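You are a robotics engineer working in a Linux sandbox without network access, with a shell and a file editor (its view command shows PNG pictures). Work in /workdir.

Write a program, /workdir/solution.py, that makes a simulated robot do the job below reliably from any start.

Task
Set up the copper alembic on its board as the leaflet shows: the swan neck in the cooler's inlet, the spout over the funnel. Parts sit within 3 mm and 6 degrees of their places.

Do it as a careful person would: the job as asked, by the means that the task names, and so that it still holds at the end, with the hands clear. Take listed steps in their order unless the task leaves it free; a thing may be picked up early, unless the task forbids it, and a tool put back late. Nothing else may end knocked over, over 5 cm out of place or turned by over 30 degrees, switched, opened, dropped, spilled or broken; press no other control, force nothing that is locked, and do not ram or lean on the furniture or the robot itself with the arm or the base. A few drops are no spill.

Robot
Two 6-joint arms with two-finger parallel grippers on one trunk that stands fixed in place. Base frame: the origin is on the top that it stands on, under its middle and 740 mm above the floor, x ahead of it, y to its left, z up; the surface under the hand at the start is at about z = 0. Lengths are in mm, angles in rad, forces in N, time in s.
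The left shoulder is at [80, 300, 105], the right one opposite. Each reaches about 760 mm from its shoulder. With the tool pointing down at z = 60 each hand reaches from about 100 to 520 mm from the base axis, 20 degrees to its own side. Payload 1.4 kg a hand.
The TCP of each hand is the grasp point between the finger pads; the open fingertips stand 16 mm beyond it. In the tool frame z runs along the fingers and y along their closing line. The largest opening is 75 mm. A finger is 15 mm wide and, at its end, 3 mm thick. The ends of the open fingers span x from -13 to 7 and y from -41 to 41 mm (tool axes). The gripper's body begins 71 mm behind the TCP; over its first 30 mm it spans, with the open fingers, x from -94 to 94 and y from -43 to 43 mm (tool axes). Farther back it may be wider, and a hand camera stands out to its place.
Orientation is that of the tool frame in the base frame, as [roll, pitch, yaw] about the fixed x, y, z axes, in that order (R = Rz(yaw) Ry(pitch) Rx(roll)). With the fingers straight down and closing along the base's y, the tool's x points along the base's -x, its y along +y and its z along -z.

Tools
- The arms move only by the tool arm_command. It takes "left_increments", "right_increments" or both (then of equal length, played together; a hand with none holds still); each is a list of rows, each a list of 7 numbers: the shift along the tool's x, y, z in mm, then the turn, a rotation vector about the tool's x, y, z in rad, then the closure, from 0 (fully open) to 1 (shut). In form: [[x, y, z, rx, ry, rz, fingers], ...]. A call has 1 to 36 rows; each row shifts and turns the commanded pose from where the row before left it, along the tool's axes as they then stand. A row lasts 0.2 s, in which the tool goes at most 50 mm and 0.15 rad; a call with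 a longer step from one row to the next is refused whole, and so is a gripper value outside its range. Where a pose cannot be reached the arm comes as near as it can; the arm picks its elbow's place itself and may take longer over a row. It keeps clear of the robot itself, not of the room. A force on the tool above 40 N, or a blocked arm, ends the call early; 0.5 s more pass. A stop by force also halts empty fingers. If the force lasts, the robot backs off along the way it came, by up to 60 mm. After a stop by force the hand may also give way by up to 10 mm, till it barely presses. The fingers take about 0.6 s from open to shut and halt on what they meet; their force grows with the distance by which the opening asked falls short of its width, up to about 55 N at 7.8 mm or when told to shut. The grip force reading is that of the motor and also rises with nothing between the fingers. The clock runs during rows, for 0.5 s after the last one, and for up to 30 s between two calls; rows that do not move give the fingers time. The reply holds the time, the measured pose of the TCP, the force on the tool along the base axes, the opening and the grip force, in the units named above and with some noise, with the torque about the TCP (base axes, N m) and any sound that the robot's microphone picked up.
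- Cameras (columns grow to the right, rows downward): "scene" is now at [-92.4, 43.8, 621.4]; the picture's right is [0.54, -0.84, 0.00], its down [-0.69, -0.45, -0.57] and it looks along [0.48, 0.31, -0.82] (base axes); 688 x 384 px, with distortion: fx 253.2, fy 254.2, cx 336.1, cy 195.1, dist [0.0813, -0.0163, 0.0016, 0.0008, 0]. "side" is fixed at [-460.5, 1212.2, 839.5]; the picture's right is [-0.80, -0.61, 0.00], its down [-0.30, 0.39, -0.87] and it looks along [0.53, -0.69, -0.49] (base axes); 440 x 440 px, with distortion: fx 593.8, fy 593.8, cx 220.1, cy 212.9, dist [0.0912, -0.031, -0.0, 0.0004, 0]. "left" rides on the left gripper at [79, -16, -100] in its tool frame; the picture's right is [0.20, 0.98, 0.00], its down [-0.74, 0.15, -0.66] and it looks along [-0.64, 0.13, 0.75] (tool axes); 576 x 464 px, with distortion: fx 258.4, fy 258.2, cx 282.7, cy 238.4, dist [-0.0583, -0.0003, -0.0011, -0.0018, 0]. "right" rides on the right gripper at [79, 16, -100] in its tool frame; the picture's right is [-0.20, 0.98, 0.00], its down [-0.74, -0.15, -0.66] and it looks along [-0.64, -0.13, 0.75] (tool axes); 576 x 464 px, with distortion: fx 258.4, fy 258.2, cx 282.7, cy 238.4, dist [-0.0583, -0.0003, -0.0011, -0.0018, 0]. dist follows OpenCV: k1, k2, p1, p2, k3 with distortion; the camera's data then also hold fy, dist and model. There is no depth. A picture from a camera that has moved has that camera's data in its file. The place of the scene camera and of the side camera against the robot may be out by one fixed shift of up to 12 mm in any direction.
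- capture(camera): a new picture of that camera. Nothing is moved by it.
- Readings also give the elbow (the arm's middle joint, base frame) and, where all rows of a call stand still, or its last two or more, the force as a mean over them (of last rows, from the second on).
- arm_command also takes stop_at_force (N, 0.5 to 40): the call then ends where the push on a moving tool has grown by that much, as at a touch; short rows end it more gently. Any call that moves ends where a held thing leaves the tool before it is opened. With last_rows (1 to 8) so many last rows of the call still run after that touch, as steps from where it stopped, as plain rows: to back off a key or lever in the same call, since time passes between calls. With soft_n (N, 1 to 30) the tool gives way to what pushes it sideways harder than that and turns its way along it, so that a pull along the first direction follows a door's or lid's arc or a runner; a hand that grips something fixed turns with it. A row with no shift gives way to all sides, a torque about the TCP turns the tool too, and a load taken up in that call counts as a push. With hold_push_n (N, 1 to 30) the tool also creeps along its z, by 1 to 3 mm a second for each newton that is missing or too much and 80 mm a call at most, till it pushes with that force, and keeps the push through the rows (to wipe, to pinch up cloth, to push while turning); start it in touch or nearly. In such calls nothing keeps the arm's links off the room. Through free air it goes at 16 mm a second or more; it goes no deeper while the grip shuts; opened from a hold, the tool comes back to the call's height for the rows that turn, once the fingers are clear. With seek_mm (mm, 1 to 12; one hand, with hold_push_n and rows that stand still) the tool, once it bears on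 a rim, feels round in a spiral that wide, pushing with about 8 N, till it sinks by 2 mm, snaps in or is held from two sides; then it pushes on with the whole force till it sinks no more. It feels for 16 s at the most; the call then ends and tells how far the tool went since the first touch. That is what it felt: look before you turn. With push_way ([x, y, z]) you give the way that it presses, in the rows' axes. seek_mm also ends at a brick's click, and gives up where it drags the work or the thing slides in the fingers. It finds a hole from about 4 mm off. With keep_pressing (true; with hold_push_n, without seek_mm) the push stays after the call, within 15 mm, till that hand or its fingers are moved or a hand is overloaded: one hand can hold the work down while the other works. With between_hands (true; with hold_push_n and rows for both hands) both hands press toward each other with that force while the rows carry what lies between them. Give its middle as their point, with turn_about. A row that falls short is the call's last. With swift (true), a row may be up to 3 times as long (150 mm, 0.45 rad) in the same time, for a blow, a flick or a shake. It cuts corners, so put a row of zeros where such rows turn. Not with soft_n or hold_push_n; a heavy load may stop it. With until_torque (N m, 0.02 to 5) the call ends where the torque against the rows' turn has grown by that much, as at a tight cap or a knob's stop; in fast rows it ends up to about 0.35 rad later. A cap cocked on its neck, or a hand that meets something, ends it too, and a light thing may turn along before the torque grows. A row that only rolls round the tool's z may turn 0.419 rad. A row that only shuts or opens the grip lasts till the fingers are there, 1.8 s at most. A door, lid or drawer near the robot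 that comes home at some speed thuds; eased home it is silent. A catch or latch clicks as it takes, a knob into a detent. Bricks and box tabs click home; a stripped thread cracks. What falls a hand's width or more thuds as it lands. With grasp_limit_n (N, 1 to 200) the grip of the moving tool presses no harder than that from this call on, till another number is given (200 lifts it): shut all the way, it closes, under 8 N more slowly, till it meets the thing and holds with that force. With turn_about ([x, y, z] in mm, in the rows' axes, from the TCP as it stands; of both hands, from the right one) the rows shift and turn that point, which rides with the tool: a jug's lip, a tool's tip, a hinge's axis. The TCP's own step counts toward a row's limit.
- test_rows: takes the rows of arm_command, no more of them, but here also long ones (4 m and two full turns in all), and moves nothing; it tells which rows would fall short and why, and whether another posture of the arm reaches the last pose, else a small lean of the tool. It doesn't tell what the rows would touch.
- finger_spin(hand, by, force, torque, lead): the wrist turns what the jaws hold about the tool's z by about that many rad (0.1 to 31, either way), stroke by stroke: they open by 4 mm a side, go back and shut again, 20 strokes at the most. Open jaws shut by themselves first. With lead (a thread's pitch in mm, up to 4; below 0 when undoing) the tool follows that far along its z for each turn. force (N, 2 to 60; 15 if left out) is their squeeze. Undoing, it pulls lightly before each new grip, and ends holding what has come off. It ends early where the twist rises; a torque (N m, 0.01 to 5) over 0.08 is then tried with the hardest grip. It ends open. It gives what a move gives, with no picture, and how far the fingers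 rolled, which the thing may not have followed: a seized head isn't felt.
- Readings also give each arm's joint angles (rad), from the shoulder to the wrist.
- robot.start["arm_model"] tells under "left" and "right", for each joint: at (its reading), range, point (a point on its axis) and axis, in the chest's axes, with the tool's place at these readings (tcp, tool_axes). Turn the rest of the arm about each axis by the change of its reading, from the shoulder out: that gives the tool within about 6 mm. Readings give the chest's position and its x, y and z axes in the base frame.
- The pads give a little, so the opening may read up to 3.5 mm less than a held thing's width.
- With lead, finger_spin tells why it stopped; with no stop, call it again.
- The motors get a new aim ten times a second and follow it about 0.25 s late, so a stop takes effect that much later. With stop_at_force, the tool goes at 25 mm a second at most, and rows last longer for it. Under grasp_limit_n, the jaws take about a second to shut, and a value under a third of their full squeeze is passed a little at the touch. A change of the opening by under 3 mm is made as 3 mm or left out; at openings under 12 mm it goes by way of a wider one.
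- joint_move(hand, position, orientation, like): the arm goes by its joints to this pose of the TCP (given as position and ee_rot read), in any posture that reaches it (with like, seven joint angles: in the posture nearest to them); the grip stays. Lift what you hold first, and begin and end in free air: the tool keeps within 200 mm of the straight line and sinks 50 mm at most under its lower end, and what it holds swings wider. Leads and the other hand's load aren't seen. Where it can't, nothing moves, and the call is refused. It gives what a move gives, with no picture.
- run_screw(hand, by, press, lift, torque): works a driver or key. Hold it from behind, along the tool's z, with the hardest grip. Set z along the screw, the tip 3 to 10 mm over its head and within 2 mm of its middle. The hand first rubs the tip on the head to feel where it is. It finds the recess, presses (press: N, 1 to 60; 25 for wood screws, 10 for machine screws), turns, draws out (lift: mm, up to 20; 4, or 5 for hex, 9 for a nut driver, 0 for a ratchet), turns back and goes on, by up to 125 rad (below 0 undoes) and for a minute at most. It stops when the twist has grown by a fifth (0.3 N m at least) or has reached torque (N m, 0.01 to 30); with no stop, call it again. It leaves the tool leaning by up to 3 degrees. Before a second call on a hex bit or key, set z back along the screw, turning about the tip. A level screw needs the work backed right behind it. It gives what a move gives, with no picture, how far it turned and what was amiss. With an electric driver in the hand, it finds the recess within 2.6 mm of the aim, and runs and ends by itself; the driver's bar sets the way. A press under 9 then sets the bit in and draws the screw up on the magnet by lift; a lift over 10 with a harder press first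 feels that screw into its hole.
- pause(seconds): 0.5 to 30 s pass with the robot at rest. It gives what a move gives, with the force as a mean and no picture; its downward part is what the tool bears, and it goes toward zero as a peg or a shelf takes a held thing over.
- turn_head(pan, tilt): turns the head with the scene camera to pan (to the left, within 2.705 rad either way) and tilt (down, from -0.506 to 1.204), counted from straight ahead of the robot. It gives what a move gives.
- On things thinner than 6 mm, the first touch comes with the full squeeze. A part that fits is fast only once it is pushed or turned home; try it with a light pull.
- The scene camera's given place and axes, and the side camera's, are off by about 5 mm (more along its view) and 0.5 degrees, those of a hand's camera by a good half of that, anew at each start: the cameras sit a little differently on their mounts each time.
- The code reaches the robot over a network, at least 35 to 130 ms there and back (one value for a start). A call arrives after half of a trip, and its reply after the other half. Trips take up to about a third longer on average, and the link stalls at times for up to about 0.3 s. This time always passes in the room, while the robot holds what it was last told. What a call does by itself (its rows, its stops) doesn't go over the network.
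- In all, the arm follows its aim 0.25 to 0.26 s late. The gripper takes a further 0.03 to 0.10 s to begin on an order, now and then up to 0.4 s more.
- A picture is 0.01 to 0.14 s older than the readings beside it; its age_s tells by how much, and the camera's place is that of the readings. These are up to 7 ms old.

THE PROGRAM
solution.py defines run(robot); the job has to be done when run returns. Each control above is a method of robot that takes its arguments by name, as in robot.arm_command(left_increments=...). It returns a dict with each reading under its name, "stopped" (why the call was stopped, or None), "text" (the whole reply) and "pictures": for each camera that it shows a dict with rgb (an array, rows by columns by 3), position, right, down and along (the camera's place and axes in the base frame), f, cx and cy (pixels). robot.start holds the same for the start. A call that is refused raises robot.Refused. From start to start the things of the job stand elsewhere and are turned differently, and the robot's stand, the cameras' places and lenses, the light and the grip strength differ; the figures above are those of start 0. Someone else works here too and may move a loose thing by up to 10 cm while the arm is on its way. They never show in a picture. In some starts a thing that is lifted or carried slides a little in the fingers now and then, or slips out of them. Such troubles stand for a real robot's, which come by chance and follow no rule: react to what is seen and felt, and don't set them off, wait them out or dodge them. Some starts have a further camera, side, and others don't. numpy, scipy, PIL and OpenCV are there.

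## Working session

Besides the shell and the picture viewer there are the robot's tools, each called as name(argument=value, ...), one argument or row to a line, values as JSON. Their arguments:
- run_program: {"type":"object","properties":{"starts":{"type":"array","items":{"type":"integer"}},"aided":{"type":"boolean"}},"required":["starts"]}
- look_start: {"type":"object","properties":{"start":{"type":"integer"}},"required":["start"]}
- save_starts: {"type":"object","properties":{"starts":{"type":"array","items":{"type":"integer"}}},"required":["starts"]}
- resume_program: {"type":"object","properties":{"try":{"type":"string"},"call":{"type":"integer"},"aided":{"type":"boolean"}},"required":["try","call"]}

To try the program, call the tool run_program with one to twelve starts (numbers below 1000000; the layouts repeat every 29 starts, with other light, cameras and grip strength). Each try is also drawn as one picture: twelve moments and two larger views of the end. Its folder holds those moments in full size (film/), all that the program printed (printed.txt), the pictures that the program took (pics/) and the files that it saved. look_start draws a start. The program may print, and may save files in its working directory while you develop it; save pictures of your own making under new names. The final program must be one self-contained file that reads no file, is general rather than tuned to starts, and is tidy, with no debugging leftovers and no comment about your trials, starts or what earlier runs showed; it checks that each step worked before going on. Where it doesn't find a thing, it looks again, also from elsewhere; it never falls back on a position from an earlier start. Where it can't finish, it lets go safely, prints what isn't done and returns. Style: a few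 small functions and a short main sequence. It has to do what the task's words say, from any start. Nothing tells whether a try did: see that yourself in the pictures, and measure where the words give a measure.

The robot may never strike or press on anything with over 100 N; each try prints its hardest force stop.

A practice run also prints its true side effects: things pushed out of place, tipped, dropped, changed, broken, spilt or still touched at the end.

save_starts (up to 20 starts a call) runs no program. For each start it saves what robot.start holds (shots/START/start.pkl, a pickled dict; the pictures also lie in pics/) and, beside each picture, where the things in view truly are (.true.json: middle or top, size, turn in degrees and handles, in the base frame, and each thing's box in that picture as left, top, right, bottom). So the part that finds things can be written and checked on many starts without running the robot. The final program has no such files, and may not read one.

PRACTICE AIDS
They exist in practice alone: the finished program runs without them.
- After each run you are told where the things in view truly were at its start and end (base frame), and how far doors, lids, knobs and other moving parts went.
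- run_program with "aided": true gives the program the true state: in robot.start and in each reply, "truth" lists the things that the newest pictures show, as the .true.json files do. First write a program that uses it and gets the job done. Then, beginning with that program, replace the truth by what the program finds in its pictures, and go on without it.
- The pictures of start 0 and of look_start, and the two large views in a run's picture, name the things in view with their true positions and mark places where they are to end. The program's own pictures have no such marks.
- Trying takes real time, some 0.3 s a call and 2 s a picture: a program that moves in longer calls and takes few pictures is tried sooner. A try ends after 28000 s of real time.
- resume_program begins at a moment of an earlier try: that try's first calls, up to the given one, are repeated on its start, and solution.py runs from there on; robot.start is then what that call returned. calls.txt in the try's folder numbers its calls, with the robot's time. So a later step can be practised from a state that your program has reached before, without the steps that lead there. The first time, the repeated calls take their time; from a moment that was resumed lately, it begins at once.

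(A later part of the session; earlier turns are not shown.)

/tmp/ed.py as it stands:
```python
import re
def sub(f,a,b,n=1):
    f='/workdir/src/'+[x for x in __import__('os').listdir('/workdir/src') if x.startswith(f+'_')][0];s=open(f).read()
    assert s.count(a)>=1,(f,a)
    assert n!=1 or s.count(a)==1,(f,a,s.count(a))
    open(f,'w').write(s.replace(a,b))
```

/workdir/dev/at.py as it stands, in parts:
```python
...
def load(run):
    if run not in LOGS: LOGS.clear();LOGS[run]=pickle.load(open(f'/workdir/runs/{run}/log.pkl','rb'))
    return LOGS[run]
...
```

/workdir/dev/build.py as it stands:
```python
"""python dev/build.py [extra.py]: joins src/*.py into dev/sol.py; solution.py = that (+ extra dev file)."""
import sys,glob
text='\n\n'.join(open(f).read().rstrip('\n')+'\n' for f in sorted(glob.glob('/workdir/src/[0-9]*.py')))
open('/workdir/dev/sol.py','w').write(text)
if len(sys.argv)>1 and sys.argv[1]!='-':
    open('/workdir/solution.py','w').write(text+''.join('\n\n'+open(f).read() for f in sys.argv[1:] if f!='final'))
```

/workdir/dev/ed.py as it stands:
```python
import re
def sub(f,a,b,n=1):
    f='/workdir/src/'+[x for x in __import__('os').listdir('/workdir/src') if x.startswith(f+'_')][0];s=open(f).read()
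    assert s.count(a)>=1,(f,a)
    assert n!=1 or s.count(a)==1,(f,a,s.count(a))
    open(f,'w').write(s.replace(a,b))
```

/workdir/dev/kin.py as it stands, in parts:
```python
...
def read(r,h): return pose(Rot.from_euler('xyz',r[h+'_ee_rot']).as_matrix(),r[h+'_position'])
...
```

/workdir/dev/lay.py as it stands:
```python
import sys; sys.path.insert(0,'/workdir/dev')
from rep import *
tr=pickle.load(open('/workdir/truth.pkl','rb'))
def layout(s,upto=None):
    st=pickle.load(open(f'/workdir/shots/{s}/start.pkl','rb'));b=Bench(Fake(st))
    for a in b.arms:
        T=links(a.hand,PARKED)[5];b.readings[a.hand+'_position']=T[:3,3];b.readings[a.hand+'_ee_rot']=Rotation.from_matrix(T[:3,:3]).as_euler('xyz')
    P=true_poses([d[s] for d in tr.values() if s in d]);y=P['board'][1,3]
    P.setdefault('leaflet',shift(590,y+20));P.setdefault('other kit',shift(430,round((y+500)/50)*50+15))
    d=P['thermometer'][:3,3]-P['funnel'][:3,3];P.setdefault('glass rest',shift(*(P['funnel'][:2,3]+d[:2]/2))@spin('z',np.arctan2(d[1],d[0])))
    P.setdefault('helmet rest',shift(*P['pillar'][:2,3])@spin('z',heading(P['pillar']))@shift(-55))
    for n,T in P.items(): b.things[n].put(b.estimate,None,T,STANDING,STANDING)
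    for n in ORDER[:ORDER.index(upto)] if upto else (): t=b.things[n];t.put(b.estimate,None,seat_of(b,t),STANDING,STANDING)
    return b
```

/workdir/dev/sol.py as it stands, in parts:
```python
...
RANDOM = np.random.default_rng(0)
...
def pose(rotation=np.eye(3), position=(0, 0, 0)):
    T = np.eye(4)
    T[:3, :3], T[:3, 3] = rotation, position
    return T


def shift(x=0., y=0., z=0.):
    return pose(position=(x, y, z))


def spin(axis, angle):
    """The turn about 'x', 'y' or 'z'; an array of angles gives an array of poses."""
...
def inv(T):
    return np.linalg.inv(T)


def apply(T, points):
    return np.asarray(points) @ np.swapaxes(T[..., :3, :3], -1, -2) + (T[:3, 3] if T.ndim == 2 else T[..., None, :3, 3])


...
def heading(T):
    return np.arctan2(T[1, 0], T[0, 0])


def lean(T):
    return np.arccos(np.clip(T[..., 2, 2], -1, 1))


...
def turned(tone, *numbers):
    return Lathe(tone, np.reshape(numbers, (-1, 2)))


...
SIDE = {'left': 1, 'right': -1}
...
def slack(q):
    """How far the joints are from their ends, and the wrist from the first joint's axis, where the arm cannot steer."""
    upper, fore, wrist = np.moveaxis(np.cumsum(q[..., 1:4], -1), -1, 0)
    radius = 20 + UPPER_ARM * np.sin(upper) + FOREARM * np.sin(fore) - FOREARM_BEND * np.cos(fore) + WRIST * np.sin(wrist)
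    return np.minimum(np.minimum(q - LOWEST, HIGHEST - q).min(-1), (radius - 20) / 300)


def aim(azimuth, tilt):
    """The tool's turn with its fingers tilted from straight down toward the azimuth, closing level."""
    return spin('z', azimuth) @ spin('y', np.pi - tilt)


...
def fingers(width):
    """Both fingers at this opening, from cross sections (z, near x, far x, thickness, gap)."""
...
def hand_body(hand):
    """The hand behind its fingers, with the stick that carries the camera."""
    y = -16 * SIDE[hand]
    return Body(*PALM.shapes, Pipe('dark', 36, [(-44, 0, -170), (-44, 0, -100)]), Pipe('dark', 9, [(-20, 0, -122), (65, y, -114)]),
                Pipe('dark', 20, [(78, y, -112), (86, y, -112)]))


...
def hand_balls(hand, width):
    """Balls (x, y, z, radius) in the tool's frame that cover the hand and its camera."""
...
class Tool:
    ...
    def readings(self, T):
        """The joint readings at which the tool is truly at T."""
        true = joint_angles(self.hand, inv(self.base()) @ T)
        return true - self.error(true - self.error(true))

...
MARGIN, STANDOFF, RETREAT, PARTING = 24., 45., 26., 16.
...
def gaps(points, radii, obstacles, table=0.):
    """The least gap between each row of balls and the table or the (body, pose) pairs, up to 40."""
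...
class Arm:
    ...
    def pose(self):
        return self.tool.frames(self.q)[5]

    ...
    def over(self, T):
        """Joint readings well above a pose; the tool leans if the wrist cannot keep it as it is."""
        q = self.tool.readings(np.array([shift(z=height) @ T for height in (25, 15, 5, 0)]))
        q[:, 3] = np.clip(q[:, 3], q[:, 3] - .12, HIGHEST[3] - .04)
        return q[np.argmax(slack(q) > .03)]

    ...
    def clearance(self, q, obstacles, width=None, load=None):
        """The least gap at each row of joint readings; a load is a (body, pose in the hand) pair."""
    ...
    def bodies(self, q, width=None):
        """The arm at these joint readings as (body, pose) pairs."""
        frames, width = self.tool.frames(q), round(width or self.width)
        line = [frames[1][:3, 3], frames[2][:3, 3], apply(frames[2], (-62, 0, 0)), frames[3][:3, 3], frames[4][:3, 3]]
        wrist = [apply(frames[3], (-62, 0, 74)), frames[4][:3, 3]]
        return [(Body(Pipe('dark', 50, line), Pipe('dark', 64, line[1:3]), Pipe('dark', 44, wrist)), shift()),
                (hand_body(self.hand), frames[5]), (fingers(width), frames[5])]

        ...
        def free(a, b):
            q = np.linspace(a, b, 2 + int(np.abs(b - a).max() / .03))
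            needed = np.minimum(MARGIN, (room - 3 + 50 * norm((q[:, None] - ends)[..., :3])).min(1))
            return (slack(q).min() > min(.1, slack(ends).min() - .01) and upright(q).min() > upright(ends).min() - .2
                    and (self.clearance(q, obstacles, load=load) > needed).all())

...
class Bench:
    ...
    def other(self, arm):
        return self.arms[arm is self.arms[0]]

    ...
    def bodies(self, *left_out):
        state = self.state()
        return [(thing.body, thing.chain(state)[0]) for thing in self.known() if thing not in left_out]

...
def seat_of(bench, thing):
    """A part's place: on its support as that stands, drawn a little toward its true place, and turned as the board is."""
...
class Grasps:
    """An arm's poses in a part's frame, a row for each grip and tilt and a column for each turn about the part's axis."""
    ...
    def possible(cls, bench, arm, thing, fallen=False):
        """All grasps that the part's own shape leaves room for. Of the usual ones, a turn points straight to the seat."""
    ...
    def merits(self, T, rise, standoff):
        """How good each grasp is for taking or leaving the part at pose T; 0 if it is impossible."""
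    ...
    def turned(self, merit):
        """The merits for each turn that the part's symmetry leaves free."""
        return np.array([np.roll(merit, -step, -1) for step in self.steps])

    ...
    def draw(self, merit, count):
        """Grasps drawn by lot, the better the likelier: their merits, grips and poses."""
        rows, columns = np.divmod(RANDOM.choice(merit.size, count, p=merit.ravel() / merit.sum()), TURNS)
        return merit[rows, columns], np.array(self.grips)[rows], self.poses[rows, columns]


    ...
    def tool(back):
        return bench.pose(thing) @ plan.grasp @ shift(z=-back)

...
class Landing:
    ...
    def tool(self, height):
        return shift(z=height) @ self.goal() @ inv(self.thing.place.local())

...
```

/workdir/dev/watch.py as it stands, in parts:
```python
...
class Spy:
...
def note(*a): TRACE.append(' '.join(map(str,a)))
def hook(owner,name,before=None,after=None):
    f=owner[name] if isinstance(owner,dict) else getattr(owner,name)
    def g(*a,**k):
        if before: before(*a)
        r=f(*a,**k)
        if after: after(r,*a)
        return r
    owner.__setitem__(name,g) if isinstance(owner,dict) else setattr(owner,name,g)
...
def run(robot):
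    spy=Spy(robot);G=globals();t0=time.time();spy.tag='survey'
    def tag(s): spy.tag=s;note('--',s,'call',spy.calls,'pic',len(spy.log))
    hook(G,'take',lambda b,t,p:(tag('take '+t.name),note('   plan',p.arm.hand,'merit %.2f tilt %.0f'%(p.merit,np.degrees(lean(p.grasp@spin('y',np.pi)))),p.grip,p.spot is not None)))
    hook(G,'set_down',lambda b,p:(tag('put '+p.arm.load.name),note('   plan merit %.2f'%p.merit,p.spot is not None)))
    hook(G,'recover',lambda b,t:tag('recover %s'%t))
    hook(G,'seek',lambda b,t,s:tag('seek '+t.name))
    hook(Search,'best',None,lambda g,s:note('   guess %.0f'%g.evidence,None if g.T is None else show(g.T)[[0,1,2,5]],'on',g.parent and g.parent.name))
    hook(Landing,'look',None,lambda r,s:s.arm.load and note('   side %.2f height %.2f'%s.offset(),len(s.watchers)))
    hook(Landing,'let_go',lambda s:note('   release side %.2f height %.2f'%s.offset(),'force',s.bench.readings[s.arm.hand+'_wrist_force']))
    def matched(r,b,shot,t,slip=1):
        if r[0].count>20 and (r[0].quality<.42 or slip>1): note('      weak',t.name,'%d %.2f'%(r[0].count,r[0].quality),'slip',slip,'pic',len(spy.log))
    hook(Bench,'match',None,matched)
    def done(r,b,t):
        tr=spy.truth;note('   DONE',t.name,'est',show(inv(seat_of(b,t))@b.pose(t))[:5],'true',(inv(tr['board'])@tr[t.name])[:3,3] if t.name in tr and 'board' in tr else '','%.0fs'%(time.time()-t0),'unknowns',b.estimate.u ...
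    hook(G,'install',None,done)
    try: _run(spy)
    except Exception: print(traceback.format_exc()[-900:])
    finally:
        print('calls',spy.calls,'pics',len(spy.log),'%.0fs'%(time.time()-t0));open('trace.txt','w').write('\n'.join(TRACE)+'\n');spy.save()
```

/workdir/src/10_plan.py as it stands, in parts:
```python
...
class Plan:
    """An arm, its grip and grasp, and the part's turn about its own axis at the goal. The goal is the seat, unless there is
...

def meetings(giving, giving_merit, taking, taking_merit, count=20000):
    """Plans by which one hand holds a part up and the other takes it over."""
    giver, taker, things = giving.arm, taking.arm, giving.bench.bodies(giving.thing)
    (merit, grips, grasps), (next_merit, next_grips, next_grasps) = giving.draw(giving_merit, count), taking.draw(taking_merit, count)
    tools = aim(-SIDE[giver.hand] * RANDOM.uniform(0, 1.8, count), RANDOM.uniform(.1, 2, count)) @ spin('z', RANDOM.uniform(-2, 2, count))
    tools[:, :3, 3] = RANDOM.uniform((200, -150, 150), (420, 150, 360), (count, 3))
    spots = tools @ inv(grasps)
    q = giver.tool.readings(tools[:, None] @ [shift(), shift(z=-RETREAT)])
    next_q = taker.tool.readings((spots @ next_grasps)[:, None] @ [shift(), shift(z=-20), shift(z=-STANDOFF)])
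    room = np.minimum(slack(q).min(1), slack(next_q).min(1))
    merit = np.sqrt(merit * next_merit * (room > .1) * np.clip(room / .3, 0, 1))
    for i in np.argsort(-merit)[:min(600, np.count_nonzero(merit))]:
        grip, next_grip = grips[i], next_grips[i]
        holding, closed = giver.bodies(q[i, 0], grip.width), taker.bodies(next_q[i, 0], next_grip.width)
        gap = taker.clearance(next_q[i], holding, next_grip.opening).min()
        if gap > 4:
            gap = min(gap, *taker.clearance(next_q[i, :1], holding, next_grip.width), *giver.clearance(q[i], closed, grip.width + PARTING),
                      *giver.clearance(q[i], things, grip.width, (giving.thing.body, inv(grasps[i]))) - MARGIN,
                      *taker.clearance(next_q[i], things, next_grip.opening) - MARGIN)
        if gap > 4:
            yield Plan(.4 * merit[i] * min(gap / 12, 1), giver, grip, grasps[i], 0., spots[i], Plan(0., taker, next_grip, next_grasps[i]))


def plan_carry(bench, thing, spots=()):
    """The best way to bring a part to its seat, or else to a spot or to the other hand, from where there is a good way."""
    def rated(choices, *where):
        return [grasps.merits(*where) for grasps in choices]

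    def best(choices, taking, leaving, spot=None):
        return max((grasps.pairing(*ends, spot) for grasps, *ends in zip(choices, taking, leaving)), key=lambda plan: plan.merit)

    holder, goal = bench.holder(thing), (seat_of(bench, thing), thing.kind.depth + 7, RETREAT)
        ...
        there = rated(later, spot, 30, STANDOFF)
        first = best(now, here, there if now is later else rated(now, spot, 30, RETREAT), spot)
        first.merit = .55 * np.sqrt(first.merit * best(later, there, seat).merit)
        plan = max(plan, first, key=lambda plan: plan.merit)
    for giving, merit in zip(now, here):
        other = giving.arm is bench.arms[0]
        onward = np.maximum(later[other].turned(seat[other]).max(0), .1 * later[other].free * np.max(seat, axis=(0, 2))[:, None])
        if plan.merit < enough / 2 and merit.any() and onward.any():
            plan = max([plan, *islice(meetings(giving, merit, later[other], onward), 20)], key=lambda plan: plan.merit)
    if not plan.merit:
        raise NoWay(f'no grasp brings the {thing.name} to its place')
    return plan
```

```bash
cd /workdir; export OMP_NUM_THREADS=1 OPENBLAS_NUM_THREADS=1; python dev/build.py final; cat > dev/meet.py <<'E'
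import sys; sys.path.insert(0,'/workdir/dev')
from lay import *
from collections import Counter
s=int(sys.argv[1]);n=sys.argv[2]
b=layout(s,n);t=b.things[n]
later=[Grasps.possible(b,a,t) for a in b.arms]
here=[g.merits(b.pose(t),t.kind.depth+14,STANDOFF) for g in later]
seat=[g.merits(seat_of(b,t),t.kind.depth+7,RETREAT) for g in later]
print(b.pose(t)[:3,3],seat_of(b,t)[:3,3])
def tilt(g): return round(np.degrees(np.arccos(-g[2,2])))
for name,M in (('here',here),('seat',seat)):
  for g,m in zip(later,M):
    print(name,g.arm.hand,[(g.grips[r].z,tilt(g.poses[r,0]),round(m[r].max(),2)) for r in range(len(m)) if m[r].any()])
print('free',[(g.grips[r].z,tilt(g.poses[r,0])) for r in range(len(m)) if g.free[r].any()])
E
ulimit -v 1900000; timeout 200 python dev/meet.py 8 thermometer; timeout 200 python dev/meet.py 24 thermometer
```

```text
[ 231. -590.    8.] [ 193. -317.  248.]
here left []
here right [(51, 14, np.float64(0.4)), (51, 7, np.float64(0.37)), (51, 0, np.float64(0.36)), (51, 7, np.float64(0.44)), (51, 14, np.float64(0.44)), (51, 21, np.float64(0.43)), (51, 28, np.float64(0.42)), (51, 35, np.float64(0.38)), (51, 42, np.float64(0.36)), (51, 46, np.float64(0.35)), (51, 49, np.float64(0.34)), (51, 52, np.float64(0.34)), (51, 56, np.float64(0.34)), (51, 60, np.float64(0.33)), (51, 63, np.float64(0.31)), (68, 14, np.float64(0.68)), (68, 7, np.float64(0.58)), (68, 0, np.float64(0.51)), (68, 7, np.float64(0.81)), (68, 14, np.float64(0.89)), (68, 21, np.float64(0.94)), (68, 28, np.float64(0.95)), (68, 35, np.float64(0.89)), (68, 42, np.float64(0.83)), (68, 46, np.float64(0.81)), (68, 49, np.float64(0.79)), (68, 52, np.float64(0.76)), (68, 56, np.float64(0.74)), (68, 60, np.float64(0.73)), (68, 63, np.float64(0.71)), (68, 70, np.float64(0.47)), (92, 14, np.float64(0.18)),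 (92, 7, np.float64(0.15)), (92, 0, np.float64(0.11)), (92, 7, np.float64(0.19)), (92, 14, np.float64(0.27)), (92, 21, np.float64(0.28)), (92, 28, np.float64(0.29)), (92, 35, np.float64(0.27)), (92, 42, np.float64(0.26)), (92, 46, np.float64(0.25)), (92, 49, np.float64(0.24)), (92, 52, np.float64(0.23)), (92, 56, np.float64(0.23)), (92, 60, np.float64(0.22)), (92, 63, np.float64(0.21)), (92, 70, np.float64(0.18)), (92, 77, np.float64(0.16)), (92, 84, np.float64(0.07))]
seat left [(51, 77, np.float64(0.39)), (51, 84, np.float64(0.48)), (51, 91, np.float64(0.45)), (51, 98, np.float64(0.43)), (68, 84, np.float64(0.6)), (68, 91, np.float64(0.57)), (68, 98, np.float64(0.53)), (92, 84, np.float64(0.13)), (92, 91, np.float64(0.17)), (92, 98, np.float64(0.16))]
seat right []
free [(51, 14), (51, 7), (51, 0), (51, 7), (51, 14), (51, 21), (51, 28), (51, 35), (51, 42), (51, 46), (51, 49), (51, 52), (51, 56), (51, 60), (51, 63), (51, 70), (51, 77), (51, 84), (51, 91), (51, 98), (68, 14), (68, 7), (68, 0), (68, 7), (68, 14), (68, 21), (68, 28), (68, 35), (68, 42), (68, 46), (68, 49), (68, 52), (68, 56), (68, 60), (68, 63), (68, 70), (68, 77), (68, 84), (68, 91), (68, 98), (92, 14), (92, 7), (92, 0), (92, 7), (92, 14), (92, 21), (92, 28), (92, 35), (92, 42), (92, 46), (92, 49), (92, 52), (92, 56), (92, 60), (92, 63), (92, 70), (92, 77), (92, 84), (92, 91), (92, 98)]
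[ 138. -564.    8.] [ 206.73 -310.2   248.  ]
here left []
here right [(51, 14, np.float64(0.41)), (51, 7, np.float64(0.38)), (51, 0, np.float64(0.42)), (51, 7, np.float64(0.44)), (51, 14, np.float64(0.44)), (51, 21, np.float64(0.43)), (51, 28, np.float64(0.42)), (51, 35, np.float64(0.39)), (51, 42, np.float64(0.36)), (51, 46, np.float64(0.35)), (51, 49, np.float64(0.34)), (51, 52, np.float64(0.34)), (51, 56, np.float64(0.31)), (51, 60, np.float64(0.29)), (51, 63, np.float64(0.29)), (68, 14, np.float64(0.7)), (68, 7, np.float64(0.61)), (68, 0, np.float64(0.65)), (68, 7, np.float64(0.84)), (68, 14, np.float64(0.89)), (68, 21, np.float64(0.94)), (68, 28, np.float64(0.95)), (68, 35, np.float64(0.89)), (68, 42, np.float64(0.83)), (68, 46, np.float64(0.8)), (68, 49, np.float64(0.78)), (68, 52, np.float64(0.74)), (68, 56, np.float64(0.69)), (68, 60, np.float64(0.66)), (68, 63, np.float64(0.62)), (68, 70, np.float64(0.44)), (92, 14, np.float64(0.18)), (92, 7, np.float64(0.15)), (92, 0, np.float64(0.14)), (92, 7, np.float64(0.22)), (92, 14, np.float64(0.27)), (92, 21, np.float64(0.28)), (92, 28, np.float64(0.29)), (92, 35, np.float64(0.27)), (92, 42, np.float64(0.25)), (92, 46, np.float64(0.25)), (92, 49, np.float64(0.24)), (92, 52, np.float64(0.22)), (92, 56, np.float64(0.21)), (92, 60, np.float64(0.2)), (92, 63, np.float64(0.19)), (92, 70, np.float64(0.17)), (92, 77, np.float64(0.13)), (92, 84, np.float64(0.04))]
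seat left [(51, 77, np.float64(0.44)), (51, 84, np.float64(0.48)), (51, 91, np.float64(0.45)), (51, 98, np.float64(0.43)), (68, 84, np.float64(0.6)), (68, 91, np.float64(0.57)), (68, 98, np.float64(0.53)), (92, 84, np.float64(0.15)), (92, 91, np.float64(0.17)), (92, 98, np.float64(0.16))]
seat right []
free [(51, 14), (51, 7), (51, 0), (51, 7), (51, 14), (51, 21), (51, 28), (51, 35), (51, 42), (51, 46), (51, 49), (51, 52), (51, 56), (51, 60), (51, 63), (51, 70), (51, 77), (51, 84), (51, 91), (51, 98), (68, 14), (68, 7), (68, 0), (68, 7), (68, 14), (68, 21), (68, 28), (68, 35), (68, 42), (68, 46), (68, 49), (68, 52), (68, 56), (68, 60), (68, 63), (68, 70), (68, 77), (68, 84), (68, 91), (68, 98), (92, 14), (92, 7), (92, 0), (92, 7), (92, 14), (92, 21), (92, 28), (92, 35), (92, 42), (92, 46), (92, 49), (92, 52), (92, 56), (92, 60), (92, 63), (92, 70), (92, 77), (92, 84), (92, 91), (92, 98)]
```

```bash
cd /workdir; export OMP_NUM_THREADS=1 OPENBLAS_NUM_THREADS=1; cat >> dev/meet.py <<'E'
giving,taking=later[1],later[0];count=20000
onward=taking.turned(seat[0]).max(0)
giver, taker, things = giving.arm, taking.arm, giving.bench.bodies(giving.thing)
(merit, grips, grasps), (next_merit, next_grips, next_grasps) = giving.draw(here[1], count), taking.draw(onward, count)
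az,tl,ro=RANDOM.uniform(0, 1.8, count), RANDOM.uniform(.1, 2, count),RANDOM.uniform(-2, 2, count)
tools = aim(-SIDE[giver.hand] * az,tl) @ spin('z', ro)
tools[:, :3, 3] = RANDOM.uniform((200, -150, 150), (420, 150, 360), (count, 3))
spots = tools @ inv(grasps)
q = giver.tool.readings(tools[:, None] @ [shift(), shift(z=-RETREAT)])
next_q = taker.tool.readings((spots @ next_grasps)[:, None] @ [shift(), shift(z=-20), shift(z=-STANDOFF)])
room = np.minimum(slack(q).min(1), slack(next_q).min(1))
print('giver ok',(slack(q).min(1)>.1).mean(),'both',(room>.1).mean())
C=Counter();t0=time.time()
for i in np.flatnonzero(room>.1)[:1500]:
    grip, next_grip = grips[i], next_grips[i]
    holding, closed = giver.bodies(q[i, 0], grip.width), taker.bodies(next_q[i, 0], next_grip.width)
    g=[taker.clearance(next_q[i], holding, next_grip.opening).min()]
    if g[0]>4: g+=[*taker.clearance(next_q[i, :1], holding, next_grip.width), giver.clearance(q[i], closed, grip.width + PARTING).min(),giver.clearance(q[i], things, grip.width, (giving.thing.body, inv(grasps[i]))).min() - MARGIN,taker.clearance(next_q[i], things, next_grip.opening).min() - MARGIN]
    bad=[k for k,v in enumerate(g) if v<=4]
    C[grip.z,next_grip.z,bad[0] if bad else 'ok']+=1
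    if not bad and C[grip.z,next_grip.z,'ok']<6: print(grip.z,tilt(grasps[i]),next_grip.z,tilt(next_grasps[i]),np.round(g),tools[i,:3,3].round(),'az %.1f tilt %.1f roll %.1f lean %.0f'%(az[i],tl[i],ro[i],np.degrees(lean(spots[i]))))
print(sorted(C.items(),key=str),time.time()-t0)
E
ulimit -v 1900000; timeout 400 python dev/meet.py 8 thermometer | tail -n +7
```

```text
giver ok 0.5557 both 0.0901
92 42 51 98 [17. 10.  9. 16. 16.] [246. -33. 339.] az 0.9 tilt 1.5 roll -1.3 lean 79
92 35 51 91 [ 8.  8.  5. 16. 16.] [274.  79. 337.] az 1.6 tilt 1.8 roll -1.5 lean 97
[((51, 51, 0), 199), ((51, 51, 1), 5), ((51, 68, 0), 202), ((51, 68, 1), 1), ((51, 92, 0), 72), ((68, 51, 0), 322), ((68, 51, 1), 62), ((68, 68, 0), 325), ((68, 68, 1), 17), ((68, 92, 0), 100), ((68, 92, 1), 2), ((92, 51, 'ok'), 2), ((92, 51, 0), 67), ((92, 51, 1), 1), ((92, 51, 2), 19), ((92, 51, 3), 4), ((92, 51, 4), 1), ((92, 68, 0), 57), ((92, 68, 1), 19), ((92, 92, 0), 23)] 4.407060384750366
```

```bash
cd /workdir; export OMP_NUM_THREADS=1 OPENBLAS_NUM_THREADS=1; cat > /tmp/e.py <<'E'
import sys; sys.path.insert(0,'/workdir/dev')
from ed import sub
s=open('/workdir/src/10_plan.py').read()
a=s.index('def meetings');b=s.index('def plan_carry')
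s=s[:a]+'''def hands_gap(arm, poses, stages, other, other_width):
    """The gap between a hand at these poses in the other's frame and that hand, over some (opening, way back) stages."""
    obstacles = [(hand_body(other.hand), np.eye(4)), (fingers(other_width), np.eye(4))]
    balls = np.vstack([hand_balls(arm.hand, round(width)) - (0, 0, back, 0) for width, back in stages])
    return gaps(apply(poses, balls[:, :3]), balls[:, 3], obstacles, -np.inf)


def meetings(giving, giving_merit, taking, taking_merit, pairs=2000, count=20000):
    """Plans by which one hand holds a part up and the other takes it over."""
    giver, taker, things = giving.arm, taking.arm, giving.bench.bodies(giving.thing)
    (merit, grips, grasps), (next_merit, next_grips, next_grasps) = giving.draw(giving_merit, pairs), taking.draw(taking_merit, pairs)
    apart, gap = inv(grasps) @ next_grasps, np.zeros(pairs)
    for grip, next_grip in product(set(grips), set(next_grips)):
        these = (grips == grip) & (next_grips == next_grip)
        coming = [(next_grip.opening, STANDOFF), (next_grip.opening, 20), (next_grip.opening, 0), (next_grip.width, 0)]
        going = [(grip.width + PARTING, 0), (grip.width + PARTING, RETREAT)]
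        gap[these] = np.minimum(hands_gap(taker, apart[these], coming, giver, grip.width),
                                hands_gap(giver, inv(apart[these]), going, taker, next_grip.width))
    if gap.max() < 4:
        return
    pair = RANDOM.choice(np.flatnonzero(gap >= 4), count)
    tools = aim(-SIDE[giver.hand] * RANDOM.uniform(0, 1.8, count), RANDOM.uniform(.1, 2, count)) @ spin('z', RANDOM.uniform(-2, 2, count))
    tools[:, :3, 3] = RANDOM.uniform((200, -150, 150), (420, 150, 360), (count, 3))
    q = giver.tool.readings(tools[:, None] @ [shift(), shift(z=-RETREAT)])
    next_q = taker.tool.readings((tools @ apart[pair])[:, None] @ [shift(), shift(z=-20), shift(z=-STANDOFF)])
    room = np.minimum(slack(q).min(1), slack(next_q).min(1))
    merit = np.sqrt(merit * next_merit * np.clip(gap / 12, 0, 1))[pair] * (room > .1) * np.clip(room / .3, 0, 1)
    for i in np.argsort(-merit)[:min(200, np.count_nonzero(merit))]:
        grip, grasp, onward = grips[pair[i]], grasps[pair[i]], Plan(0., taker, next_grips[pair[i]], next_grasps[pair[i]])
        if (taker.clearance(next_q[i], giver.bodies(q[i, 0], grip.width), onward.grip.opening).min() > 3
                and giver.clearance(q[i], things, grip.width, (giving.thing.body, inv(grasp))).min() > MARGIN
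                and taker.clearance(next_q[i], things, onward.grip.opening).min() > MARGIN):
            yield Plan(.4 * merit[i], giver, grip, grasp, 0., tools[i] @ inv(grasp), onward)


'''+s[b:]
s=s.replace("*islice(meetings(giving, merit, later[other], onward), 20)]","*islice(meetings(giving, merit, later[other], onward), 1)]")
open('/workdir/src/10_plan.py','w').write(s)
E
python /tmp/e.py; python dev/build.py; ulimit -v 1900000; timeout 400 python dev/plan2.py 8,24 thermometer
```

```text
8 thermometer r(z92 t42 m0.11) air0.24 l(z51 t98 m0.00) SEAT0.65 6s
24 thermometer r(z92 t35 m0.13) air0.25 l(z51 t98 m0.00) SEAT0.65 6s
```

```bash
cd /workdir; export OMP_NUM_THREADS=1 OPENBLAS_NUM_THREADS=1; ulimit -v 1900000; (timeout 550 python dev/plan2.py fallen 0 > /tmp/f0.txt 2>&1 &  timeout 550 python dev/plan2.py fallen 1 thermometer funnel bottle helmet thermometer funnel bottle sieve > /tmp/f1.txt 2>&1; wait); cat /tmp/f0.txt; echo; cat /tmp/f1.txt
```

```text
burner 90 L 24 [ 151. -164.] r(z14 t80 m0.14) air0.18 l(z52 t46 m0.00) SEAT0.46 57s
burner 132 L 18 [280. 560.] l(z14 t150 m0.12) air0.18 r(z28 t49 m0.00) SEAT0.62 46s
tripod 72 L 0 [348. 340.] l(z76 t90 m0.22) spot0.26 l(z77 t28 m0.81) SEAT0.87 15s
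tripod 180 L 15 [250. -68.] l(z35 t150 m0.20) air0.33 r(z77 t14 m0.00) SEAT0.83 27s
pot 114 L 13 [ 85. 474.] l(z82 t80 m0.30) SEAT0.55 5s
pot 180 L 28 [265. 378.] l(z0 t150 m0.21) air0.37 r(z90 t46 m0.00) SEAT0.92 16s
sieve 74 L 20 [378. 595.] l(z39.5 t80 m0.50) SEAT0.65 2s
sieve 134 L 18 [194. 466.] l(z14 t140 m0.16) air0.27 r(z39.5 t70 m0.00) SEAT0.68 16s
sieve 180 L 26 [375. 154.] l(z14 t150 m0.19) air0.29 r(z39.5 t35 m0.00) SEAT0.76 19s
column 98 L 8 [ 298. -164.] r(z50 t60 m0.35) spot0.38 r(z50 t35 m0.62) SEAT0.65 19s
column 180 L 13 [330. 474.] l(z10 t160 m0.25) air0.38 r(z50 t35 m0.00) SEAT0.96 17s
pillar 90 L 27 [317. -38.] l(z58 t60 m0.29) SEAT0.42 8s
pillar 180 L 13 [259. -75.] l(z58 t160 m0.30) air0.32 r(z102 t52 m0.00) SEAT0.79 18s
bottle 90 L 11 [ 330. -370.] !!FAIL 11s
bottle 180 L 7 [189.  13.] r(z18 t160 m0.24) air0.27 l(z32 t14 m0.00) SEAT0.76 31s
funnel 68 L 19 [ 258. -243.] !!FAIL 4s
funnel 180 L 15 [ 278. -318.] r(z6 t170 m0.16) air0.25 l(z44 t52 m0.00) SEAT0.63 8s
cooler 90 L 22 [ 322. -228.] r(z40 t90 m0.28) air0.40 l(z64 t28 m0.00) SEAT0.99 24s
cooler 90 L 28 [ 295. -165.] r(z40 t70 m0.51) SEAT0.73 7s
cooler 180 L 25 [ 180. -556.] r(z40 t160 m0.11) air0.13 l(z64 t28 m0.00) spot0.51 r(z64 t28 m0.96) SEAT0.98 35s
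helmet 101 L 10 [ 438. -401.] !!FAIL 20s
helmet 101 L 9 [333.   1.] l(z70 t70 m0.28) spot0.36 l(z70 t56 m0.65) SEAT0.80 23s
helmet 120 L 9 [ 293. -166.] r(z24 t100 m0.43) SEAT0.54 13s
helmet 120 L 17 [ 577. -161.] r(z24 t110 m0.23) SEAT0.42 21s
helmet 174 L 28 [132.  85.] l(z24 t170 m0.30) air0.34 r(z70 t63 m0.00) SEAT0.85 32s

thermometer 94 L 13 [181. -86.] r(z40 t60 m0.40) SEAT0.73 3s
funnel 68 L 14 [202. -45.] r(z44 t40 m0.47) SEAT0.71 3s
funnel 180 L 28 [194. -66.] l(z6 t170 m0.24) air0.35 r(z44 t28 m0.00) SEAT0.89 8s
bottle 90 L 27 [249.  70.] !!FAIL 2s
bottle 180 L 0 [ 303. -158.] r(z18 t150 m0.22) air0.25 l(z32 t14 m0.00) SEAT0.77 19s
helmet 101 L 20 [ 344. -206.] r(z24 t80 m0.30) air0.37 l(z70 t46 m0.00) SEAT0.92 35s
helmet 101 L 22 [ 560. -110.] !!FAIL 10s
helmet 120 L 3 [ 579. -376.] r(z24 t80 m0.25) air0.36 l(z70 t46 m0.00) SEAT0.90 29s
helmet 120 L 23 [ 481. -205.] r(z24 t110 m0.33) SEAT0.46 18s
helmet 174 L 3 [ 519. -427.] r(z24 t150 m0.34) air0.37 l(z70 t46 m0.00) SEAT0.92 32s
helmet 174 L 11 [ 579. -543.] r(z24 t140 m0.29) air0.32 l(z70 t70 m0.00) SEAT0.81 34s
thermometer 94 L 7 [ 271. -151.] r(z40 t60 m0.40) SEAT0.72 4s
funnel 68 L 26 [ 328. -220.] !!FAIL 3s
funnel 180 L 8 [ 235. -465.] r(z6 t170 m0.06) air0.11 l(z44 t28 m0.00) !!FAIL 10s
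bottle 90 L 13 [352. 288.] l(z18 t130 m0.03) air0.07 r(z32 t14 m0.00) spot0.38 l(z32 t14 m0.55) SEAT0.78 27s
bottle 180 L 19 [ 320. -481.] r(z18 t160 m0.21) air0.24 l(z32 t14 m0.00) SEAT0.74 25s
sieve 74 L 17 [439. 266.] l(z39.5 t90 m0.52) SEAT0.64 2s
sieve 134 L 10 [302.  14.] r(z14 t90 m0.21) SEAT0.43 8s
sieve 180 L 5 [380. 415.] l(z14 t160 m0.20) air0.29 r(z39.5 t49 m0.00) SEAT0.72 20s
```

```bash
cd /workdir; python - <<'E'
s=open('dev/watch.py').read()
s=s.replace("hook(G,'seek',lambda b,t,s:tag('seek '+t.name))","hook(G,'seek',lambda b,t,*a:tag('seek '+t.name))\n    hook(G,'hand_over',lambda b,p:(tag('handover '+p.arm.load.name),note('   plan merit %.2f'%p.merit,p.spot[:3,3])))\n    hook(Bench,'loosen',lambda b,shot,t,slip,turn=None:(slip>1 or turn is not None) and note('      loosen',t.name,slip,'' if turn is None else 'turn %.0f'%np.degrees(heading(turn)),'pic',len(spy.log)))")
open('dev/watch.py','w').write(s)
E
python dev/build.py dev/watch.py
```

```text
(no output)
```

run_program(
  starts=[66,82,73,72],
  aided=true,
)

```text
start 66: the program ran to its end; ended at 588 s after 309 calls; force stops 0; side effects: none; picture: runs/021_start66/film.png
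truly, at the start (base frame, mm): still board middle [263.0, -337.0, 12.0], turned 0.0 degrees; spirit burner middle [81.0, -124.0, 26.0], turned 104.0 degrees; burner tripod middle [360.0, -29.0, 40.0], turned -129.0 degrees; copper pot middle [114.0, 118.0, 46.0], turned 62.0 degrees; herb sieve middle [329.0, 102.0, 21.0], turned -21.0 degrees; herb column middle [308.0, -184.0, 31.0], turned -38.0 degrees; cooler pillar middle [467.0, -643.0, 84.0], turned -83.0 degrees; receiver bottle middle [329.0, -509.0, 30.0], turned -122.0 degrees; small funnel middle [219.0, -532.0, 42.0], turned -78.0 degrees; coil cooler middle [321.0, -683.0, 50.0], turned -162.0 degrees; swan neck helmet middle [486.0, -594.0, 52.0], turned -58.0 degrees; still thermometer middle [231.0, -590.0, 58.0], turned -78.0 degrees; essence phial middle [369.0, 275.0, 38.0], turned -90.0 degrees; essence phial middle [369.0, 335.0, 38.0], turned -90.0 degrees; essence phial middle [369.0, 215.0, 38.0], turned -90.0 degrees; essence phial middle [307.0, 275.0, 38.0], turned -90.0 degrees
truly, at the end (base frame, mm): still board middle [263.0, -337.0, 12.0], turned 0.0 degrees; spirit burner middle [192.0, -317.0, 41.0], turned 72.0 degrees; burner tripod middle [192.0, -319.0, 51.0], turned 120.0 degrees; copper pot middle [192.0, -318.0, 129.0], turned -42.0 degrees; herb sieve middle [193.0, -318.0, 180.0], turned -90.0 degrees; herb column middle [308.0, -183.0, 31.0], turned -37.0 degrees; cooler pillar middle [467.0, -643.0, 84.0], turned -83.0 degrees; receiver bottle middle [329.0, -509.0, 30.0], turned -122.0 degrees; small funnel middle [219.0, -532.0, 42.0], turned -78.0 degrees; coil cooler middle [321.0, -683.0, 50.0], turned -162.0 degrees; swan neck helmet middle [486.0, -594.0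, 52.0], turned -58.0 degrees; still thermometer middle [231.0, -590.0, 58.0], turned -78.0 degrees; essence phial middle [307.0, 275.0, 38.0], turned -90.0 degrees; essence phial middle [369.0, 275.0, 38.0], turned -90.0 degrees; essence phial middle [307.0, 335.0, 38.0], turned -90.0 degrees; essence phial middle [369.0, 335.0, 38.0], turned -90.0 degrees
column: no free way
column: no free way
column: no free way
column: no free way
column: no free way
column: no free way
column: no free way
column: no free way
column: no free way
column: no free way
column: no free way
column: no free way
column: no free way
column: no free way
Stopped: the column could not be seated.
Not in place: column, pillar, bottle, funnel, cooler, helmet, thermometer
calls 309 pics 81 594s

start 82: the program ran to its end; ended at 1261 s after 793 calls; force stops 0; side effects: none; picture: runs/021_start82/film.png
truly, at the start (base frame, mm): still board middle [279.0, -319.0, 12.0], turned 9.0 degrees; spirit burner middle [86.0, -117.0, 26.0], turned -63.0 degrees; burner tripod middle [265.0, -128.0, 40.0], turned -58.0 degrees; copper pot middle [261.0, 96.0, 46.0], turned -120.0 degrees; herb sieve middle [458.0, -1.0, 21.0], turned -176.0 degrees; herb column middle [435.0, -102.0, 31.0], turned -56.0 degrees; cooler pillar middle [404.0, -684.0, 84.0], turned -88.0 degrees; receiver bottle middle [250.0, -472.0, 30.0], turned -97.0 degrees; small funnel middle [155.0, -506.0, 42.0], turned -107.0 degrees; coil cooler middle [168.0, -675.0, 50.0], turned 141.0 degrees; swan neck helmet middle [407.0, -603.0, 30.0], turned -180.0 degrees; still thermometer middle [138.0, -564.0, 58.0], turned -107.0 degrees; essence phial middle [369.0, 275.0, 38.0], turned -90.0 degrees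; essence phial middle [369.0, 335.0, 38.0], turned -90.0 degrees; essence phial middle [369.0, 215.0, 38.0], turned -90.0 degrees; essence phial middle [307.0, 275.0, 38.0], turned -90.0 degrees
truly, at the end (base frame, mm): still board middle [279.0, -319.0, 12.0], turned 9.0 degrees; spirit burner middle [207.0, -311.0, 41.0], turned -105.0 degrees; burner tripod middle [207.0, -311.0, 51.0], turned -111.0 degrees; copper pot middle [207.0, -310.0, 129.0], turned 170.0 degrees; herb sieve middle [206.0, -310.0, 180.0], turned 153.0 degrees; herb column middle [207.0, -311.0, 197.0], turned -86.0 degrees; cooler pillar middle [350.0, -287.0, 67.0], turned -87.0 degrees; receiver bottle middle [359.0, -342.0, 45.0], turned -109.0 degrees; small funnel middle [359.0, -343.0, 77.0], turned -99.0 degrees; coil cooler middle [353.0, -303.0, 163.0], turned 10.0 degrees; swan neck helmet middle [265.0, -300.0, 240.0], turned 10.0 degrees; still thermometer middle [206.0, -310.0, 298.0], turned -42.0 degrees; glass rest middle [147.0, -533.0, 20.0], turned -106.0 degrees; essence phial middle [307.0, 275.0, 38.0], turned -90.0 degrees; essence phial middle [369.0, 275.0, 38.0], turned -90.0 degrees; essence phial middle [307.0, 335.0, 38.0], turned -90.0 degrees
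The alembic is set up.
calls 793 pics 197 1024s

start 73: the program ran to its end; ended at 2239 s after 1013 calls; force stops 0; side effects: none; picture: runs/021_start73/film.png
truly, at the start (base frame, mm): still board middle [293.0, -206.0, 12.0], turned -5.0 degrees; spirit burner middle [48.0, -88.0, 26.0], turned -83.0 degrees; burner tripod middle [247.0, 23.0, 40.0], turned -117.0 degrees; copper pot middle [174.0, 164.0, 46.0], turned 81.0 degrees; herb sieve middle [486.0, 120.0, 21.0], turned 61.0 degrees; herb column middle [380.0, 54.0, 31.0], turned -47.0 degrees; cooler pillar middle [314.0, -480.0, 84.0], turned -102.0 degrees; receiver bottle middle [76.0, -440.0, 30.0], turned 9.0 degrees; small funnel middle [201.0, -366.0, 42.0], turned -88.0 degrees; coil cooler middle [121.0, -615.0, 50.0], turned -52.0 degrees; swan neck helmet middle [492.0, -656.0, 30.0], turned -38.0 degrees; still thermometer middle [204.0, -426.0, 58.0], turned -88.0 degrees; stepped side middle [430.0, 315.0, 92.0], turned 180.0 degrees; essence phial middle [369.0, 315.0, 38.0], turned -90.0 degrees; stepped side middle [495.0, 315.0, 92.0], turned 180.0 degrees; essence phial middle [307.0, 315.0, 38.0], turned -90.0 degrees
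truly, at the end (base frame, mm): still board middle [293.0, -206.0, 12.0], turned -5.0 degrees; spirit burner middle [225.0, -180.0, 41.0], turned 52.0 degrees; burner tripod middle [225.0, -180.0, 51.0], turned -125.0 degrees; copper pot middle [226.0, -180.0, 129.0], turned 46.0 degrees; herb sieve middle [226.0, -180.0, 180.0], turned 51.0 degrees; herb column middle [225.0, -180.0, 197.0], turned -82.0 degrees; cooler pillar middle [370.0, -194.0, 67.0], turned -19.0 degrees; receiver bottle middle [65.0, -429.0, 30.0], turned 14.0 degrees; small funnel middle [201.0, -366.0, 42.0], turned -88.0 degrees; coil cooler middle [121.0, -615.0, 50.0], turned -52.0 degrees; swan neck helmet middle [492.0, -656.0, 30.0], turned -38.0 degrees; still thermometer middle [204.0, -426.0, 58.0], turned -88.0 degrees; stepped side middle [430.0, 315.0, 92.0], turned 180.0 degrees; essence phial middle [307.0, 315.0, 38.0], turned -90.0 degrees; essence phial middle [369.0, 315.0, 38.0], turned -90.0 degrees; essence phial middle [307.0, 375.0, 38.0], turned -90.0 degrees
d 0.0 rad)
   [859 take bottle] right hand out of reach, approached as far as the arm can: row 1 (row 1: the arm would meet the robot's body; short by 7.0 mm and 0.0 rad)
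   [860 take bottle] right hand out of reach, approached as far as the arm can: row 1 (row 1: the arm would meet the robot's body; short by 5.0 mm and 0.0 rad)
bottle: the bottle is not seen
   [902 take bottle] right hand out of reach, approached as far as the arm can: row 3 (row 3: the arm would meet the robot's body; short by 7.0 mm and 0.0 rad)
   [903 take bottle] right hand out of reach, approached as far as the arm can: row 1 (row 1: the arm would meet the robot's body; short by 4.0 mm and 0.0 rad)
   [905 take bottle] right hand out of reach, approached as far as the arm can: row 1 (row 1: the arm would meet the robot's body; short by 7.0 mm and 0.0 rad)
   [906 take bottle] right hand out of reach, approached as far as the arm can: row 1 (row 1: the arm would meet the robot's body; short by 6.0 mm and 0.0 rad)
bottle: the bottle is not seen
   [946 take bottle] right hand out of reach, approached as far as the arm can: row 3 (row 3: the arm would meet the robot's body; short by 7.0 mm and 0.0 rad)
   [947 take bottle] right hand out of reach, approached as far as the arm can: row 1 (row 1: the arm would meet the robot's body; short by 4.0 mm and 0.0 rad)
   [949 take bottle] right hand out of reach, approached as far as the arm can: row 1 (row 1: the arm would meet the robot's body; short by 6.0 mm and 0.0 rad)
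   [950 take bottle] right hand out of reach, approached as far as the arm can: row 1 (row 1: the arm would meet the robot's body; short by 6.0 mm and 0.0 rad)
bottle: the bottle is not seen
   [984 take bottle] right hand out of reach, approached as far as the arm can: row 3 (row 3: the arm would meet the robot's body; short by 6.0 mm and 0.0 rad)
   [985 take bottle] right hand out of reach, approached as far as the arm can: row 1 (row 1: the arm would meet the robot's body; short by 5.0 mm and 0.0 rad)
   [987 take bottle] right hand out of reach, approached as far as the arm can: row 1 (row 1: the arm would meet the robot's body; short by 7.0 mm and 0.0 rad)
   [988 take bottle] right hand out of reach, approached as far as the arm can: row 1 (row 1: the arm would meet the robot's body; short by 5.0 mm and 0.0 rad)
bottle: the bottle is not seen
Stopped: the bottle could not be seated.
Not in place: bottle, funnel, cooler, helmet, thermometer
calls 1013 pics 307 1501s

start 72: the program ran to its end; ended at 1254 s after 872 calls; force stops 0; side effects: none; picture: runs/021_start72/film.png
truly, at the start (base frame, mm): still board middle [391.0, 61.0, 12.0], turned 92.0 degrees; spirit burner middle [172.0, 77.0, 26.0], turned -29.0 degrees; burner tripod middle [336.0, 296.0, 40.0], turned -87.0 degrees; copper pot middle [230.0, 431.0, 46.0], turned -161.0 degrees; herb sieve middle [533.0, 369.0, 21.0], turned -147.0 degrees; herb column middle [196.0, 281.0, 31.0], turned -66.0 degrees; cooler pillar middle [440.0, -288.0, 84.0], turned -83.0 degrees; receiver bottle middle [444.0, -362.0, 30.0], turned 42.0 degrees; small funnel middle [147.0, -133.0, 42.0], turned -92.0 degrees; coil cooler middle [305.0, -266.0, 50.0], turned -51.0 degrees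; swan neck helmet middle [549.0, -206.0, 46.0], turned -6.0 degrees; still thermometer middle [145.0, -193.0, 58.0], turned -92.0 degrees; helmet rest middle [436.0, -234.0, 20.0], turned -86.0 degrees; stepped side middle [430.0, 565.0, 92.0], turned 180.0 degrees; stepped side middle [495.0, 565.0, 92.0], turned 180.0 degrees; essence phial middle [369.0, 565.0, 38.0], turned -90.0 degrees
truly, at the end (base frame, mm): still board middle [391.0, 61.0, 12.0], turned 92.0 degrees; spirit burner middle [373.0, -10.0, 41.0], turned -4.0 degrees; burner tripod middle [374.0, -10.0, 51.0], turned -148.0 degrees; copper pot middle [373.0, -10.0, 129.0], turned 86.0 degrees; herb column middle [373.0, -10.0, 197.0], turned -147.0 degrees; cooler pillar middle [369.0, 135.0, 67.0], turned -47.0 degrees; receiver bottle middle [425.0, 137.0, 45.0], turned -134.0 degrees; small funnel middle [426.0, 136.0, 77.0], turned -29.0 degrees; coil cooler middle [384.0, 131.0, 163.0], turned 79.0 degrees; swan neck helmet middle [371.0, 50.0, 240.0], turned 92.0 degrees; still thermometer middle [373.0, -11.0, 298.0], turned -49.0 degrees; helmet rest middle [435.0, -234.0, 20.0], turned -85.0 degrees
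The alembic is set up.
calls 872 pics 212 1072s
```

```bash
cd /workdir; grep -n "DONE\|loosen\|recover" runs/021_start72/trace.txt | cut -c1-170; echo; sed -n '/take cooler/,/take helmet/p' runs/021_start72/trace.txt | cut -c1-170; cat runs/021_start72/printed.txt | tail -5 | cut -c1-200
```

```text
51:   DONE burner est [-0.5  0.  -0.3 -0.7  0.1] true [-70.3  20.5  15. ] 315s unknowns 188
72:   DONE tripod est [ 0.  -0.2  0.1 -0.   0.2] true [-70.4  19.5  11. ] 416s unknowns 206
93:   DONE pot est [ 0.1  0.1  0.   0.6 -0. ] true [-70.3  20.5  83. ] 487s unknowns 224
102:   DONE sieve est [0.3 0.6 0.1 0.1 0.2] true [-70.3  20.5 159. ] 545s unknowns 236
114:   DONE column est [-0.1  0.1  0.1 -0.7  0.5] true [-70.4  19.5 166. ] 599s unknowns 254
124:   DONE pillar est [-0.  -0.5  0.4  0.1  0.1] true [74.7 19.4  9. ] 645s unknowns 266
147:   DONE bottle est [ 0.2  0.3 -0.4 -0.1 -0.1] true [ 74.8 -36.6  15. ] 757s unknowns 296
165:   DONE funnel est [-1.2  0.5  0.1  0.4  0.7] true [ 73.7 -37.6  55. ] 803s unknowns 308
212:   DONE cooler est [-0.7 -1.  -0.3 -0.7  0.3] true [ 73.8  19.9 113. ] 949s unknowns 404
227:   DONE helmet est [ 0.9  0.   1.2 -0.4  0.1] true [-69.3  20.3 214. ] 1017s unknowns 434
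236:   DONE thermometer est [-0.2  0.3  0.3  0.2 -0.3] true [-71.3  20.5 248. ] 1072s unknowns 446

-- take cooler call 614 pic 148
   plan right merit 0.55 tilt 42 Grip(y=0, z=64, width=58, opening=75.0, merit=1.0, roll=0.0) False
      weak cooler 378 0.63 slip 3 pic 152
-- put cooler call 626 pic 152
   plan merit 0.87 False
      weak cooler 358 0.62 slip 3 pic 154
      weak cooler 129 0.51 slip 5 pic 154
   side 7.94 height 51.32 2
      weak cooler 385 0.57 slip 3 pic 156
      weak cooler 226 0.51 slip 5 pic 156
   side 1.73 height 12.83 2
      weak cooler 387 0.61 slip 3 pic 158
      weak cooler 228 0.49 slip 5 pic 158
   side 1.52 height 19.89 2
      weak cooler 382 0.64 slip 3 pic 160
      weak cooler 226 0.50 slip 5 pic 160
   side 1.98 height 15.15 2
      weak cooler 382 0.59 slip 3 pic 162
      weak cooler 228 0.50 slip 5 pic 162
   side 0.13 height 16.04 2
      weak cooler 381 0.60 slip 3 pic 164
      weak cooler 221 0.50 slip 5 pic 164
   side 0.82 height 1.46 2
   release side 0.61 height 3.44 force [-0.5, -0.4, -0.9]
-- take cooler call 668 pic 167
   plan left merit 0.97 tilt 28 Grip(y=0, z=64, width=58, opening=75.0, merit=1.0, roll=0.0) False
      weak cooler 310 0.54 slip 3 pic 172
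      weak cooler 312 0.55 slip 5 pic 172
-- put cooler call 687 pic 172
   plan merit 0.99 False
      weak cooler 311 0.51 slip 3 pic 174
      weak cooler 307 0.53 slip 5 pic 174
   side 1.59 height 44.60 2
      weak cooler 311 0.54 slip 3 pic 176
      weak cooler 310 0.55 slip 5 pic 176
      weak cooler 104 0.58 slip 5 pic 176
   side 0.85 height 15.97 2
      weak cooler 311 0.54 slip 3 pic 178
      weak cooler 311 0.55 slip 5 pic 178
      weak cooler 103 0.58 slip 5 pic 178
   side 0.62 height 16.06 2
      weak cooler 307 0.55 slip 3 pic 180
      weak cooler 308 0.55 slip 5 pic 180
      weak cooler 101 0.57 slip 5 pic 180
   side 0.63 height 1.64 2
   release side 0.31 height 0.14 force [-0.2, -1.0, 0.1]
   DONE cooler est [-0.7 -1.  -0.3 -0.7  0.3] true [ 73.8  19.9 113. ] 949s unknowns 404
-- take helmet call 737 pic 183
The alembic is set up.
calls 872 pics 212 1072s
```

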